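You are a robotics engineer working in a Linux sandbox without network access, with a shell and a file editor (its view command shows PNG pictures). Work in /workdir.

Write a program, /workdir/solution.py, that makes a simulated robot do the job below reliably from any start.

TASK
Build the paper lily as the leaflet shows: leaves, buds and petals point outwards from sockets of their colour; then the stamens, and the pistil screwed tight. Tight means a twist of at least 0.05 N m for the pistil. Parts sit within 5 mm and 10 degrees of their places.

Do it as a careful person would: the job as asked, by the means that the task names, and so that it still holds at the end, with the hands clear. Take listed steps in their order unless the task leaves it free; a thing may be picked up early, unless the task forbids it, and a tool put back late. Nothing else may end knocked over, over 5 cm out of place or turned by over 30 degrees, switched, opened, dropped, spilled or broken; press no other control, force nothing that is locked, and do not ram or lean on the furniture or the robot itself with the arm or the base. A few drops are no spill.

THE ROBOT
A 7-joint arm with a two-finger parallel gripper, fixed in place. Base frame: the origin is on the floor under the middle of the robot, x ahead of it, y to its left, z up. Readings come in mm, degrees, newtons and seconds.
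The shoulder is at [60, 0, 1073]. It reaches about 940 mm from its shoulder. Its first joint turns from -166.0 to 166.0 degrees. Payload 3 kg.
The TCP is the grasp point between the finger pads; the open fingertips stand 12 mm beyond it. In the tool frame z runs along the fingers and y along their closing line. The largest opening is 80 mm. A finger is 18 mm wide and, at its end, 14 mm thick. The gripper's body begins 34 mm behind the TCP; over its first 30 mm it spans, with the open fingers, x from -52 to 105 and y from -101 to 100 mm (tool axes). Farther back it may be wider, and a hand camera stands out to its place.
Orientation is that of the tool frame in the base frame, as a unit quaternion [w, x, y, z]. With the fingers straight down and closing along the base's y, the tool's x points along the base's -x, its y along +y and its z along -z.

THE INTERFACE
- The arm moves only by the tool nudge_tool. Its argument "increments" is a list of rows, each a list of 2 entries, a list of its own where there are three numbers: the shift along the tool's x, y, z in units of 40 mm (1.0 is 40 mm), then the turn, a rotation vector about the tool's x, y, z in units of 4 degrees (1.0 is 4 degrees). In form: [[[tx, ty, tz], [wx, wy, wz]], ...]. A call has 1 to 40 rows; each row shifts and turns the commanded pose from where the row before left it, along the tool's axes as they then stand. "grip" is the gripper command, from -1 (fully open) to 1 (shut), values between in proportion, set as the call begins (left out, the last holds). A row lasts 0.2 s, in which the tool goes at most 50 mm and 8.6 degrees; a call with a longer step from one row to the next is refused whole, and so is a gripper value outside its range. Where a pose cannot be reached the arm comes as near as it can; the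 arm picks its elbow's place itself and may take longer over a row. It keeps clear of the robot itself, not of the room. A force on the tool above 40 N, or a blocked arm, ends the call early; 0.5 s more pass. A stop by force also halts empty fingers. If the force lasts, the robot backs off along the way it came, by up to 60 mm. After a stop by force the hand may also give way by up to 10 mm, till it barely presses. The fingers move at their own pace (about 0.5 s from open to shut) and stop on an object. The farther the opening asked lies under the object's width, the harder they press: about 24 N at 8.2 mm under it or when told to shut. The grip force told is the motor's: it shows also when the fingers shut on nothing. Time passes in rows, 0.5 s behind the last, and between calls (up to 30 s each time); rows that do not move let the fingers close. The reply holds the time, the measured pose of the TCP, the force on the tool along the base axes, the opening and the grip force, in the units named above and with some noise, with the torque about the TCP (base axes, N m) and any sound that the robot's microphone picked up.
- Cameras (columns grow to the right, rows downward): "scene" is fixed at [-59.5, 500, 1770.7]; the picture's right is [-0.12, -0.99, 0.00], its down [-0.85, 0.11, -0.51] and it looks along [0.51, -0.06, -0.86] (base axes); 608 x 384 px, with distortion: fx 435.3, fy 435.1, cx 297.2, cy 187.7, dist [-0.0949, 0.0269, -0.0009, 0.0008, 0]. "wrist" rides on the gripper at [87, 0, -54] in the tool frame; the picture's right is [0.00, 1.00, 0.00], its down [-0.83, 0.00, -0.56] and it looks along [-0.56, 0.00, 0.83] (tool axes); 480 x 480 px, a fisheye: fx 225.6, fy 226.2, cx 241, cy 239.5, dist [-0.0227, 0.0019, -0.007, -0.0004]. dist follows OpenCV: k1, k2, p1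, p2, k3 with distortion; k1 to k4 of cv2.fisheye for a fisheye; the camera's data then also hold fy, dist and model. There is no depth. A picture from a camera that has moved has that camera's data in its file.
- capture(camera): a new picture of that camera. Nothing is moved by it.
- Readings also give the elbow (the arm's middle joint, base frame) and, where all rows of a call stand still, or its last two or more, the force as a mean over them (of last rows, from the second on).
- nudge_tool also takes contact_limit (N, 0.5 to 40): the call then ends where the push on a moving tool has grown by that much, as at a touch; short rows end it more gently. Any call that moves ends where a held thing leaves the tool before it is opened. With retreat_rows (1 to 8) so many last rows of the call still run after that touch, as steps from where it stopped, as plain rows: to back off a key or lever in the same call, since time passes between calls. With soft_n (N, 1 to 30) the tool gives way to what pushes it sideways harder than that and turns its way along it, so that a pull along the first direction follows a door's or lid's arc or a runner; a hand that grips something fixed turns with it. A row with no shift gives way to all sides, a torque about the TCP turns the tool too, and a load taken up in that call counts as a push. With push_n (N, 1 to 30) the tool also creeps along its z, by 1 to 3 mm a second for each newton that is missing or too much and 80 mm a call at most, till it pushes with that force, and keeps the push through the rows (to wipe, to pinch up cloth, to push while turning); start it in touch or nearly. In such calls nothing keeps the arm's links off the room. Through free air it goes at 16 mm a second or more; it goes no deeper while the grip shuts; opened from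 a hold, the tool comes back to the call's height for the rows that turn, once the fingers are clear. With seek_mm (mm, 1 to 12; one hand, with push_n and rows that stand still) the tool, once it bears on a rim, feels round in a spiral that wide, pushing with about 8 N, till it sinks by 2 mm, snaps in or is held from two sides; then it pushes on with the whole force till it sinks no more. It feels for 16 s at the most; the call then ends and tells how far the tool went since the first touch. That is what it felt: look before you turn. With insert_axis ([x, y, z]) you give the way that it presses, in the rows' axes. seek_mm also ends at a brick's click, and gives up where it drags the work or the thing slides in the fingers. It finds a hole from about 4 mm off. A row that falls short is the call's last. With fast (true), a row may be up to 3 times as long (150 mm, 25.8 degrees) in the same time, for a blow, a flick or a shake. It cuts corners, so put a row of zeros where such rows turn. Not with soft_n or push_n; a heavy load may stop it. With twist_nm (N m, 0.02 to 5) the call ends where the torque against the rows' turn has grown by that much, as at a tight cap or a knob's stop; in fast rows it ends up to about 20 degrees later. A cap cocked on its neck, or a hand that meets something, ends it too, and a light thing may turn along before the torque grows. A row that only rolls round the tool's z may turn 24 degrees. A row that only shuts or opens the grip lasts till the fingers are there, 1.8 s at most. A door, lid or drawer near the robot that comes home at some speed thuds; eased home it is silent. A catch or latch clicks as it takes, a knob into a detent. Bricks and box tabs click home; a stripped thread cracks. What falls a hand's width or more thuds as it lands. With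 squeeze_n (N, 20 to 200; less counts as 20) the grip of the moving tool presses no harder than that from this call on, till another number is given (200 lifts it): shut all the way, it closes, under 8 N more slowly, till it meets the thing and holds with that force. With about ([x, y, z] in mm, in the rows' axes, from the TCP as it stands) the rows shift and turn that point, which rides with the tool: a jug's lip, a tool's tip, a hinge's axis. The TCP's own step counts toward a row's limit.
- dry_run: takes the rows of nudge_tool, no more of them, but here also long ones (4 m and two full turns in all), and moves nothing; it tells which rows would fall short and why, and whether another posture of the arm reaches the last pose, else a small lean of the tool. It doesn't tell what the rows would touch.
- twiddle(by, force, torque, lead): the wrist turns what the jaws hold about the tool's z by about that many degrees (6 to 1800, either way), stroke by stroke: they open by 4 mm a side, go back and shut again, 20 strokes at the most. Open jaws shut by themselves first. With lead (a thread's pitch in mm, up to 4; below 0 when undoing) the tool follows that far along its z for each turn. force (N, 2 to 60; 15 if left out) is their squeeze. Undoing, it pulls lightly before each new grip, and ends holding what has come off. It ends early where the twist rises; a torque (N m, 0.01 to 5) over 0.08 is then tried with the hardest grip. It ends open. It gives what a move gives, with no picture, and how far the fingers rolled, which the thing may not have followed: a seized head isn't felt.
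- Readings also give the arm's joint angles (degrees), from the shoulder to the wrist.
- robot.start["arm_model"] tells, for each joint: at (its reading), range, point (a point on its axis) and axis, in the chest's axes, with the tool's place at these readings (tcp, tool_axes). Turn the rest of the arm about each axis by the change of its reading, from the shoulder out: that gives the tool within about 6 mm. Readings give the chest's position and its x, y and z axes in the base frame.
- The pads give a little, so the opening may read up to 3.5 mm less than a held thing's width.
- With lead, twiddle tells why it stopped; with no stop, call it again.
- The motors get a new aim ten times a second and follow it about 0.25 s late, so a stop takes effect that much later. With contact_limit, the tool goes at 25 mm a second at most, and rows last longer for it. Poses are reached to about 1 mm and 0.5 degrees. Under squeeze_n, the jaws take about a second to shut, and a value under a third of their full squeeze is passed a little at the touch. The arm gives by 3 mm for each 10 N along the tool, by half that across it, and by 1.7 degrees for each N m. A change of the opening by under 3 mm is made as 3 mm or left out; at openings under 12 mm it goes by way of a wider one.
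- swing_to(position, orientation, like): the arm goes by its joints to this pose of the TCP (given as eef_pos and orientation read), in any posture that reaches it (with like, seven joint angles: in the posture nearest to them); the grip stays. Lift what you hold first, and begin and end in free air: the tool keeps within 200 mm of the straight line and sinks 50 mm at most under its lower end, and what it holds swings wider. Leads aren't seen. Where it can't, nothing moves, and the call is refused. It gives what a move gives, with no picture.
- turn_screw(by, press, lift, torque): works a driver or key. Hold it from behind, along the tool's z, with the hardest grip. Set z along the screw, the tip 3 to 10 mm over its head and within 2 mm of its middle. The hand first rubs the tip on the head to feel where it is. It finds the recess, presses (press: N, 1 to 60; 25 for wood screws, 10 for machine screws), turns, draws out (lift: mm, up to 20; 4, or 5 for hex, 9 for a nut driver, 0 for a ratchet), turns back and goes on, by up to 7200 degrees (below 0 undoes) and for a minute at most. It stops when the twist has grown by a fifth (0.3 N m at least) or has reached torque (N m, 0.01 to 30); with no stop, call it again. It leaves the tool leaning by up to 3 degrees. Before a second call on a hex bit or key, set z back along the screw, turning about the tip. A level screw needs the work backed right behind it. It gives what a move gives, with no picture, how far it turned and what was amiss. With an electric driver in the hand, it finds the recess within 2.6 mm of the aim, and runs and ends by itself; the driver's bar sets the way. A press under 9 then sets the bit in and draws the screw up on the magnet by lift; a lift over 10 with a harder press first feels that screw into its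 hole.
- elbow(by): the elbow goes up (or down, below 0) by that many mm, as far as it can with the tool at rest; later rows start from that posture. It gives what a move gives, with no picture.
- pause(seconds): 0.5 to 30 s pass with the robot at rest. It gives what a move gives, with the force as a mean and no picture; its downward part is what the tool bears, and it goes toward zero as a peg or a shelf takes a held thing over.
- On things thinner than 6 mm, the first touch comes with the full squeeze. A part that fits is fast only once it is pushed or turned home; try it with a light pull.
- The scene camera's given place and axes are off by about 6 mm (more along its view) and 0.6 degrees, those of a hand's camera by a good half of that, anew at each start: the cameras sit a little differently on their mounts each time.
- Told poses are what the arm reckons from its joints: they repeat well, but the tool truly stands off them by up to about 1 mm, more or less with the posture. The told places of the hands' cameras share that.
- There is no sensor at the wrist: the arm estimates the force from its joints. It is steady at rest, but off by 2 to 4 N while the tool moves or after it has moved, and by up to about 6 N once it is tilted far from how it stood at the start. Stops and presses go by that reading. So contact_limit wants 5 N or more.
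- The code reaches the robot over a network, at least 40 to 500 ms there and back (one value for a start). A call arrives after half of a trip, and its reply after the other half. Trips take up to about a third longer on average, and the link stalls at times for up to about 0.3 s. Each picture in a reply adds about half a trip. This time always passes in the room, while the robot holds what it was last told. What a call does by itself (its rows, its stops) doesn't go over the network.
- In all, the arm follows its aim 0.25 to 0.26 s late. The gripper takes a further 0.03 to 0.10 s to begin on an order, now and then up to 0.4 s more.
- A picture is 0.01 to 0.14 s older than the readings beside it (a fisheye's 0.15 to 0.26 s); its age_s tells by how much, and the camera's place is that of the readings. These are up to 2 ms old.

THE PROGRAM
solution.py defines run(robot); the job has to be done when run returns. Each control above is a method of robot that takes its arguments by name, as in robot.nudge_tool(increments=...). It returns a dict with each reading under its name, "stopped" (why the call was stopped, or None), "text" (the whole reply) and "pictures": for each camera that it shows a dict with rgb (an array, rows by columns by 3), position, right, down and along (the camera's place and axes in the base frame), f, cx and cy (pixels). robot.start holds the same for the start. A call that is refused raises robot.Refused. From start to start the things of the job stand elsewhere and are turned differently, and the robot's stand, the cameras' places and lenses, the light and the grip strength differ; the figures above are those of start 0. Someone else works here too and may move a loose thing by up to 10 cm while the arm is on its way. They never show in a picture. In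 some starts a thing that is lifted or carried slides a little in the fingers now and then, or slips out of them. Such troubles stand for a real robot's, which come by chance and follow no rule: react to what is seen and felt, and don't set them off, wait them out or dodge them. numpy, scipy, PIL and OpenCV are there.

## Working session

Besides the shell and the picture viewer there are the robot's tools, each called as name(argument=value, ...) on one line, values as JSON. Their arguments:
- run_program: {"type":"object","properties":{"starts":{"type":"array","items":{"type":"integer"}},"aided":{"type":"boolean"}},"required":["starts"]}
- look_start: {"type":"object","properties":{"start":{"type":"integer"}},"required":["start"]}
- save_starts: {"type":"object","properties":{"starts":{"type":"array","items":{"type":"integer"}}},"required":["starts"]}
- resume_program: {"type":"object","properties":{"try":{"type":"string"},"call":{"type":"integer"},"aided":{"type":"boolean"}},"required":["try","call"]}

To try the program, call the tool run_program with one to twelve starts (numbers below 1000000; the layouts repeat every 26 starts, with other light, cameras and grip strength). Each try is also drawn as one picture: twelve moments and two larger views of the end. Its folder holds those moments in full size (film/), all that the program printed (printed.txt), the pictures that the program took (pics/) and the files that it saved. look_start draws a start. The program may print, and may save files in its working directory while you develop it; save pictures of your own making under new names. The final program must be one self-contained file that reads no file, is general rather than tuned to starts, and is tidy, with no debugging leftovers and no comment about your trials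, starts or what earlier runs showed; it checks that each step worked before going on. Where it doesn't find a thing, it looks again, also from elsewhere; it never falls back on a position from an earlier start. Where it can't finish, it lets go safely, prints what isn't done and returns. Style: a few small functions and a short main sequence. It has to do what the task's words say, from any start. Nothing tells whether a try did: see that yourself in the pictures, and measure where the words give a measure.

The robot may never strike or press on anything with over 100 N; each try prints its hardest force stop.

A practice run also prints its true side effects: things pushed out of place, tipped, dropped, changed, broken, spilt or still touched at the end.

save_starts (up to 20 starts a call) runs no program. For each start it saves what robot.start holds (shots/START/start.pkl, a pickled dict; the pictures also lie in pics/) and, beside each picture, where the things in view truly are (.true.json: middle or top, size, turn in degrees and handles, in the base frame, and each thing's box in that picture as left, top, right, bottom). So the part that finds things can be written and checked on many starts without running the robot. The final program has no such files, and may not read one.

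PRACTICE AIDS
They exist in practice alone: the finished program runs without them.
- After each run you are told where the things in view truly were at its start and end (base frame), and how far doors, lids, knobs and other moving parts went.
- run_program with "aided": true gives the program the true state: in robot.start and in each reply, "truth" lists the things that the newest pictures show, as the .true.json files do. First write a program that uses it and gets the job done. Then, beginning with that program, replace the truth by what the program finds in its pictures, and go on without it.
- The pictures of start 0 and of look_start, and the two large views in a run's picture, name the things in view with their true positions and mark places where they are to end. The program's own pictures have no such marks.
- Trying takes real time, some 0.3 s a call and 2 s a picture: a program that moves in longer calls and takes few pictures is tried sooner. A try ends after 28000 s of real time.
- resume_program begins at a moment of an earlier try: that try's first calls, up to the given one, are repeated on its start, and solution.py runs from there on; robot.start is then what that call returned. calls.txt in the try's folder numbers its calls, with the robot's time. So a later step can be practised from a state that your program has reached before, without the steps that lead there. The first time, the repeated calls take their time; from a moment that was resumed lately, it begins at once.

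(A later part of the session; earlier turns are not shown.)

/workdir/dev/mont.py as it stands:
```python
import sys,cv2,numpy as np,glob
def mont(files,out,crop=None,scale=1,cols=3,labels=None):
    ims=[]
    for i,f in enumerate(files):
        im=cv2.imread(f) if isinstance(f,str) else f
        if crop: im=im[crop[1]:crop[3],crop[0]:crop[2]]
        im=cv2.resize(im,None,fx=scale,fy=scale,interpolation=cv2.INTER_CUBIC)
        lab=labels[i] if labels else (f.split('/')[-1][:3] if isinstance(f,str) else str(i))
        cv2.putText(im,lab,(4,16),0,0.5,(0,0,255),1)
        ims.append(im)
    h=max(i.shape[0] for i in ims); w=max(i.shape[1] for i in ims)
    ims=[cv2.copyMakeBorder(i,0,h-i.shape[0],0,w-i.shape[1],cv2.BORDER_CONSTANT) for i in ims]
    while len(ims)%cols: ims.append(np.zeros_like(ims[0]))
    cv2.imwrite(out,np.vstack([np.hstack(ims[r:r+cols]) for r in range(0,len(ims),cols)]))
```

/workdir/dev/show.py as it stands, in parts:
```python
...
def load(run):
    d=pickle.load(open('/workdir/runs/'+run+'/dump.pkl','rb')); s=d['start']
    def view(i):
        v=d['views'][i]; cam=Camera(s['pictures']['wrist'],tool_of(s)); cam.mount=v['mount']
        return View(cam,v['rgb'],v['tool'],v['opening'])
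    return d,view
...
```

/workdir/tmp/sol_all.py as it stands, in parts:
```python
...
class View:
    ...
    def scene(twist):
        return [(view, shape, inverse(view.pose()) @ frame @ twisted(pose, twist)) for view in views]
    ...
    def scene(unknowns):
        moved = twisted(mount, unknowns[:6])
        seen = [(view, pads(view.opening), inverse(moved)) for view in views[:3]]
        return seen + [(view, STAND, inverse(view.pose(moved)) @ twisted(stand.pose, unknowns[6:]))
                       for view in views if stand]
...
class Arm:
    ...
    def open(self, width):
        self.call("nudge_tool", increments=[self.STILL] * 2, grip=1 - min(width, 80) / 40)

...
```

```bash
cd /workdir && cat tmp/only.py; ls tmp/*.py dev; cat dev/ins.py dev/tplan.py
```

```text
def press_drag(arm, scene, part, lean, mode, way):
    skin = part.skin; under = skin[np.linalg.norm((skin - part.middle)[:, :2], axis=1) < 8]
    tool = placed(downward(azimuth(part.middle - SHOULDER), lean), np.r_[under[:, :2].mean(0), under[:, 2].max()]) @ shift(0, 0, -12)
    arm.open(0); travel(arm, scene, shift(0, 0, 30) @ tool)
    arm.glide(shift(0, 0, -slack(tool, 0, np.zeros((1, 3)), 25)) @ tool, step=1.5, contact_limit=5)
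    z0 = arm.pose[2, 3]
    if mode < 5:
        arm.glide(shift(0, 0, -mode) @ arm.aim, step=1, rest=2); f0 = arm.reading['contact_force']; z1 = arm.pose[2, 3]
        r = arm.glide(shift(way) @ arm.aim, step=2, rest=2)
    else:
        arm.glide(arm.aim, rest=6, push_n=mode); f0 = arm.reading['contact_force']; z1 = arm.pose[2, 3]; arm.aim = arm.pose
        r = arm.glide(shift(way) @ arm.aim, step=2, push_n=mode); arm.aim = arm.pose
    f1 = arm.reading['contact_force']; z2 = arm.pose[2, 3]
    arm.go(shift(0, 0, 30) @ arm.aim, step=10); before = part.pose
    views = [look_at(arm, scene, part.middle, azimuth(part.middle - SHOULDER), o * heading(azimuth(part.middle - SHOULDER) + 90)) for o in (-55, 55)]
    part.pose = max([search(part.shape, apply(before, MARKS[part.shape][0]) + way * k, views) for k in (0, .5, 1)], key=lambda f: f[1])[0]
    print(part.shape.name[:4], 'lean', lean, 'mode', mode, 'F', _v(f0), '/', _v(f1), 'dz', _v([z1 - z0, z2 - z0]), 'way', _v(way[:2]), 'moved', _v(difference(before, part.pose).round()), (r or '')[:30])
def _run(robot):
    arm = Arm(robot); scene = Scene(arm.joints); survey(arm, scene)
    far = max(scene.spare(PINK), key=lambda p: radius(p.middle))
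    bud = max(scene.spare(BUD), key=lambda p: np.linalg.norm(p.middle - scene.stand.pose[:3, 3]))
    for part, lean in ((far, 40), (bud, 0)):
        inspect(arm, scene, part)
        for mode in (1.5, 3.5, 7):
            a = heading(azimuth(part.pose[:3, 0])); a = a * np.sign(a @ (SHOULDER - part.middle))
            press_drag(arm, scene, part, lean, mode, 24 * a)
tmp/clip.py
tmp/only.py
tmp/sol_all.py
tmp/t.py
tmp/t1.py
tmp/t10.py
tmp/t2.py
tmp/t3.py
tmp/t4.py
tmp/t5.py
tmp/t6.py
tmp/t7.py
tmp/t8.py
tmp/t9.py

dev:
base.py
c1.py
cam.py
data.py
e1.py
e2.py
e3.py
e4.py
e5.py
e6.py
e7.py
e8.py
e9.py
fit.py
ins.py
lib.py
mont.py
show.py
tail.py
tfind.py
tplan.py
why.py
xbase.py
# one line per insertion
from show import *
from tplan import desc
import re
for run in sys.argv[2:]:
    d,view=load(run); L=open(f'/workdir/runs/{run}/log.txt').read().split('\n')
    for i,l in enumerate(L):
        m=re.match(r'c(\d+) +insert socket\((.*)\) gap (.*)',l)
        if not m: continue
        v=[float(x) for x in m[2].split()]; seat=ypr(v[:3],*v[3:]); fits=[]; end=''; aim=[]
        for k in L[i+1:]:
            f=re.match(r'c\d+ +f(\d+) (see_held|aim_at)',k)
            if f: (fits if f[2]=='see_held' else aim).append(d['fits'][int(f[1])])
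            if 'let_go' in k or 'TROUBLE' in k: end=' '.join(k.split()[1:6]).replace('let_go off','ok'); break
        name=fits[0][0]
        if not re.match(sys.argv[1],name): continue
        good=[f for f in fits[:2] if f[4]>.3] or fits; held=inverse(d['views'][good[-1][3][0]]['tool'])@good[-1][2]
        zs=[]
        if len(aim)>1:
            st=scene_at(d,int(m[1])).stand.pose; seat=aim[1][2]@inverse(st)@seat
        for f in fits[2:]:
            t=d['views'][f[3][0]]['tool']
            if f[4]>.3: held=inverse(t)@f[2]
            zs.append('(%.1f %.1f %.1f)'%tuple((inverse(seat)@t@held)[:3,3]))
        g=inverse(held); e=Rotation.from_matrix((g@turn(X,180))[:3,:3]).as_euler('XYZ',degrees=True)
        print(run[9:],'c'+m[1],name[:4],'r%.0f l%.1f%s'%(e[0],e[1],'i' if abs(e[2])>90 else 'o'),'q',*['%.0f'%(100*f[4]) for f in fits[:2]+aim],*zs[:4],len(zs),end[:2])
from lib import *
SH={s.name:s for s in MARKS}
J=Joints(pickle.load(open('shots/0/start.pkl','rb')))
def desc(g,sh):
    if sh is BUD: e=Rotation.from_matrix((turn(Y,17.7)@g.tool@turn(X,180))[:3,:3]).as_euler('XYZ',degrees=True)
    else: e=Rotation.from_matrix((g.tool@turn(X,180))[:3,:3]).as_euler('XYZ',degrees=True)
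    return f'r{e[0]:.0f}l{e[1]:.0f}{"i" if abs(e[2])>90 else "o"}'
def scene_of(n):
    P,lf,bs,st,top,H=pickle.load(open(f'data/f{n}.pkl','rb'))
    S=Scene(J); S.top=top; S.stand=Thing(STAND,st); S.furniture=[Thing(LEAFLET,lf)]+[Thing(BOARD,b) for b in bs]; S.furniture+=[Thing(HOLDER,h) for h,q in H if q>.27]
    S.loose=[Thing(SH[a],p) for a,p in P]
    for p in S.loose:
        if -8<p.skin[:,2].min()-TABLE<0: p.pose=grounded(p.shape,p.pose)
    return S
if __name__=='__main__':
  for n in [int(a) for a in sys.argv[1:]]:
    t0=time.time(); S=scene_of(n); txt=''
    for sh in list(SEATS)[:4]:
        txt+=f' |{sh.name[:3]}'
        for p in [p for p in S.loose if p.shape is sh]:
            txt+=' ['
            for k in range(4):
                seats=S.seats(p); m=first_move(S.source(p),seats,S.stops(p))
                if not m.grip: txt+='D r%d'%radius(p.pose[:3,3]); p.pose=seats[0].pose; break
                p.pose=m.target.pose
                txt+=f'{desc(m.grip,sh)}>{"" if m.target in seats else "S" if m.target.socket else "T%d_"%m.target.cost}{m.target.gap(m.grip):.0f} '
                if m.target in seats: break
            txt=txt.strip()+']'; S.loose.remove(p); S.mounted.append(p)
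            p.pose=p.pose@turn(Y,4)
    print(n,round(time.time()-t0),txt,flush=True)
```

```bash
cd /workdir && cat > tmp/rests.py <<'E'
import json,glob
import collections
r=collections.defaultdict(list)
fs=sorted(glob.glob('shots/*/pics/*scene.true.json'))
print(len(fs), fs[:3])
print(json.dumps(json.load(open(fs[0])))[:900])
E
python3 tmp/rests.py; cat dev/lib.py | head -60
```

```text
13 ['shots/0/pics/000_scene.true.json', 'shots/1/pics/000_scene.true.json', 'shots/10/pics/000_scene.true.json']
{"time_s": 0.0, "things": [{"name": "flower stand", "centre": [544.0, 403.0, 809.0], "size": [136.0, 136.0, 138.0], "yaw": -45.0, "tilt": 0, "foot_top_z": [740.0, 878.0], "box": [277, 160, 327, 211]}, {"name": "paper leaf", "centre": [432.0, 698.0, 745.0], "size": [112.0, 31.0, 40.0], "yaw": 75.0, "tilt": 17, "foot_top_z": [709.0, 781.0], "box": [174, 230, 218, 243]}, {"name": "paper leaf", "centre": [264.0, 546.0, 767.0], "size": [112.0, 31.0, 40.0], "yaw": 45.0, "tilt": 4, "foot_top_z": [743.0, 791.0], "box": [240, 276, 278, 308]}, {"name": "paper leaf", "centre": [364.0, 376.0, 745.0], "size": [112.0, 31.0, 40.0], "yaw": -79.0, "tilt": 17, "foot_top_z": [709.0, 781.0], "box": [301, 239, 344, 256]}, {"name": "paper bud", "centre": [645.0, 468.0, 747.0], "size": [87.0, 18.0, 50.0], "yaw": 41.0, "tilt": 81, "foot_top_z": [734.0, 760.0], "box": [268, 147, 284, 176]}, {"name": "paper bud",
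import sys,pickle,time,glob,os
src=''.join(open(f).read() for f in sorted(glob.glob('/workdir/src/p*.py')))
open('/workdir/tmp/sol_all.py','w').write(src)
exec(compile(src,'/workdir/tmp/sol_all.py','exec'))
from mont import mont
np.set_printoptions(linewidth=200,precision=2,suppress=True)
def eul(p): return np.r_[p[:3,3],Rotation.from_matrix(p[:3,:3]).as_euler('ZYX',degrees=True)].round(1)
def ypr(pos,*a):
    p=shift(pos); p[:3,:3]=Rotation.from_euler('ZYX',a,degrees=True).as_matrix(); return p
def tool_of(r):
    p=shift(r['eef_pos']); p[:3,:3]=Rotation.from_quat(np.roll(r['orientation'],-1)).as_matrix(); return p
def loadn(n,cal=True):
    d=pickle.load(open(f'/workdir/data/s{n}.pkl','rb')); cam=Camera(d['start']['pictures']['wrist'],tool_of(d['start']))
    mk=lambda:[View(cam,v['pic']['rgb'],v['tool'],v['opening']) for v in d['views']]
    if cal: calibrate(cam,mk()[1:4])
    truth={}
    for v in d['views']:
        for t in v['truth']: truth[(t['name'],tuple(np.round(np.array(t['centre'])[:2])))]=t
    return cam,mk(),list(truth.values())
def draw(view,items,size=300,pad=14,box=None):
    px=[view.camera.pixels(apply(inverse(view.pose())@p,view.camera.outline(s,inverse(view.pose())@p)[0])) for s,p in items]
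    x=np.vstack(px); b=px[0] if box is None else np.array(box); b=np.clip(b,0,480); m=(b.min(0)+b.max(0))/2; K=size/((b.max(0)-b.min(0)).max()+pad)
    im=view.image*(.6+.4*view.visible[...,None])
    im=cv2.warpAffine(np.uint8(im.clip(0,255))[...,::-1].copy(),np.array([[K,0,size/2-K*m[0]],[0,K,size/2-K*m[1]]]),(size,size),flags=cv2.INTER_CUBIC)
    for u in (x-m)*K+size/2: cv2.circle(im,(int(round(u[0])),int(round(u[1]))),1 if K>3 else 0,(255,0,0),-1)
    return im
```

```bash
cd /workdir && ./py dev/ins.py 'leaf' 027_start11 027_start6 027_start1 027_start9 027_start4 027_start8; ./py dev/ins.py 'pink|red|bud' 027_start11 027_start6 027_start1 027_start9 027_start4 027_start8
```

```text
11 c67 leaf r-1 l15.7i q 93 20 57 52 (0.7 0.2 5.7) 1 ok
11 c114 leaf r0 l19.7i q 91 3 64 54 (0.1 0.5 5.9) 1 ok
11 c161 leaf r0 l19.6i q 98 4 65 50 (0.6 0.3 8.6) (-2.2 0.2 11.0) (1.6 0.4 5.4) 3 ok
6 c126 leaf r-1 l18.4i q 91 25 60 54 (0.7 -0.2 5.7) 1 ok
6 c245 leaf r-0 l19.3i q 95 28 64 55 (0.5 0.4 5.7) 1 ok
1 c73 leaf r0 l18.2i q 95 23 58 53 (1.3 -0.2 7.9) (-1.8 0.0 10.6) (1.9 0.1 5.5) 3 ok
1 c131 leaf r-0 l18.3i q 97 23 63 51 (0.7 -0.5 8.5) (-2.0 0.1 11.1) (1.6 -0.1 5.7) 3 ok
9 c124 leaf r-0 l16.5i q 84 9 58 53 (0.6 -0.4 9.2) (-2.0 -0.2 11.3) (2.2 -0.4 9.9) (-0.3 2.5 11.4) 9 TR
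9 c233 leaf r-0 l13.8i q 47 10 59 50 (0.3 0.2 8.7) (-2.8 -0.4 10.1) (2.3 -0.1 5.9) 3 ok
9 c285 leaf r22 l14.7i q 91 45 59 51 (-0.6 -0.3 7.7) (-2.8 -0.6 8.1) (2.0 -0.0 6.1) 3 ok
9 c332 leaf r-0 l16.9i q 95 19 60 53 (0.8 -0.1 5.7) 1 ok
9 c418 leaf r0 l23.0i q 95 58 61 53 (-0.1 -0.2 6.3) 1 ok
9 c495 leaf r0 l19.5i q 98 24 65 55 (1.1 0.1 5.5) 1 ok
4 c131 leaf r-0 l16.1i q 98 26 60 56 (0.6 0.1 9.0) (-2.1 0.6 11.6) (2.0 -0.4 9.7) (0.4 1.3 10.1) 9 TR
4 c270 leaf r-0 l24.1i q 97 37 60 53 (0.0 0.4 9.8) (-2.5 0.0 11.9) (0.9 0.1 8.9) (-0.4 2.7 11.7) 9 TR
4 c372 leaf r0 l18.3i q 97 22 61 55 (0.1 -0.1 9.7) (-2.7 0.2 12.1) (0.6 -0.2 6.4) 3 ok
4 c432 leaf r-0 l20.9i q 96 3 64 56 (0.3 0.2 8.8) (-2.8 0.3 10.9) (1.5 0.2 5.9) 3 ok
4 c492 leaf r-0 l18.9i q 100 3 67 54 (0.6 -0.3 6.3) 1 ok
11 c422 bud r-77 l10.8i q 78 79 62 58 (0.7 -0.8 5.4) 1 ok
11 c461 bud r0 l32.0o q 86 56 54 58 (0.3 0.5 8.9) (0.9 0.3 5.4) 2 ok
11 c512 bud r-77 l11.0i q 76 80 63 59 (-0.8 -0.5 10.5) (-1.2 1.7 11.1) (0.5 -2.6 12.4) (0.4 1.0 5.8) 4 ok
11 c566 bud r-0 l17.3i q 84 2 69 52 (0.4 0.0 5.7) 1 ok
11 c843 pink r0 l21.1i q 84 69 78 71 (0.3 0.4 6.2) 1 ok
11 c960 pink r2 l6.8i q 89 77 78 69 (-1.4 0.8 4.3) 1 ok
11 c1094 pink r0 l20.4i q 93 77 75 65 (-0.1 -0.1 5.6) 1 ok
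11 c1202 red  r-0 l-0.0o q 43 42 89 0 (-0.2 0.3 6.2) 1 ok
11 c1322 red  r0 l-0.5o q 45 44 79 0 (-0.2 -0.4 6.7) 1 ok
11 c1576 red  r0 l-0.4o q 37 41 77 0 (-0.2 0.2 9.5) (2.1 0.3 12.0) (-0.8 0.1 5.3) 3 ok
9 c572 bud r-100 l3.7i q 84 80 64 46 (-0.4 -0.3 5.2) 1 ok
9 c610 bud r-47 l3.8i q 87 85 56 52 (0.1 0.6 6.2) 1 ok
9 c655 bud r-81 l-3.4i q 83 82 64 52 (0.0 -0.6 8.9) (-1.0 2.7 11.2) (1.0 -1.9 5.0) 3 ok
9 c707 bud r47 l3.6i q 89 85 56 49 (-0.2 -0.1 5.2) 1 ok
9 c1139 pink r-1 l42.1i q 97 83 75 64 (2.2 0.8 6.6) 1 ok
4 c538 bud r-66 l40.0i q 89 87 68 62 (0.2 -0.5 5.8) 1 ok
4 c574 bud r0 l30.5o q 83 59 62 58 (0.6 0.0 12.2) (2.7 0.0 9.3) (0.8 -0.1 11.9) (0.5 -2.5 12.0) 9 TR
```

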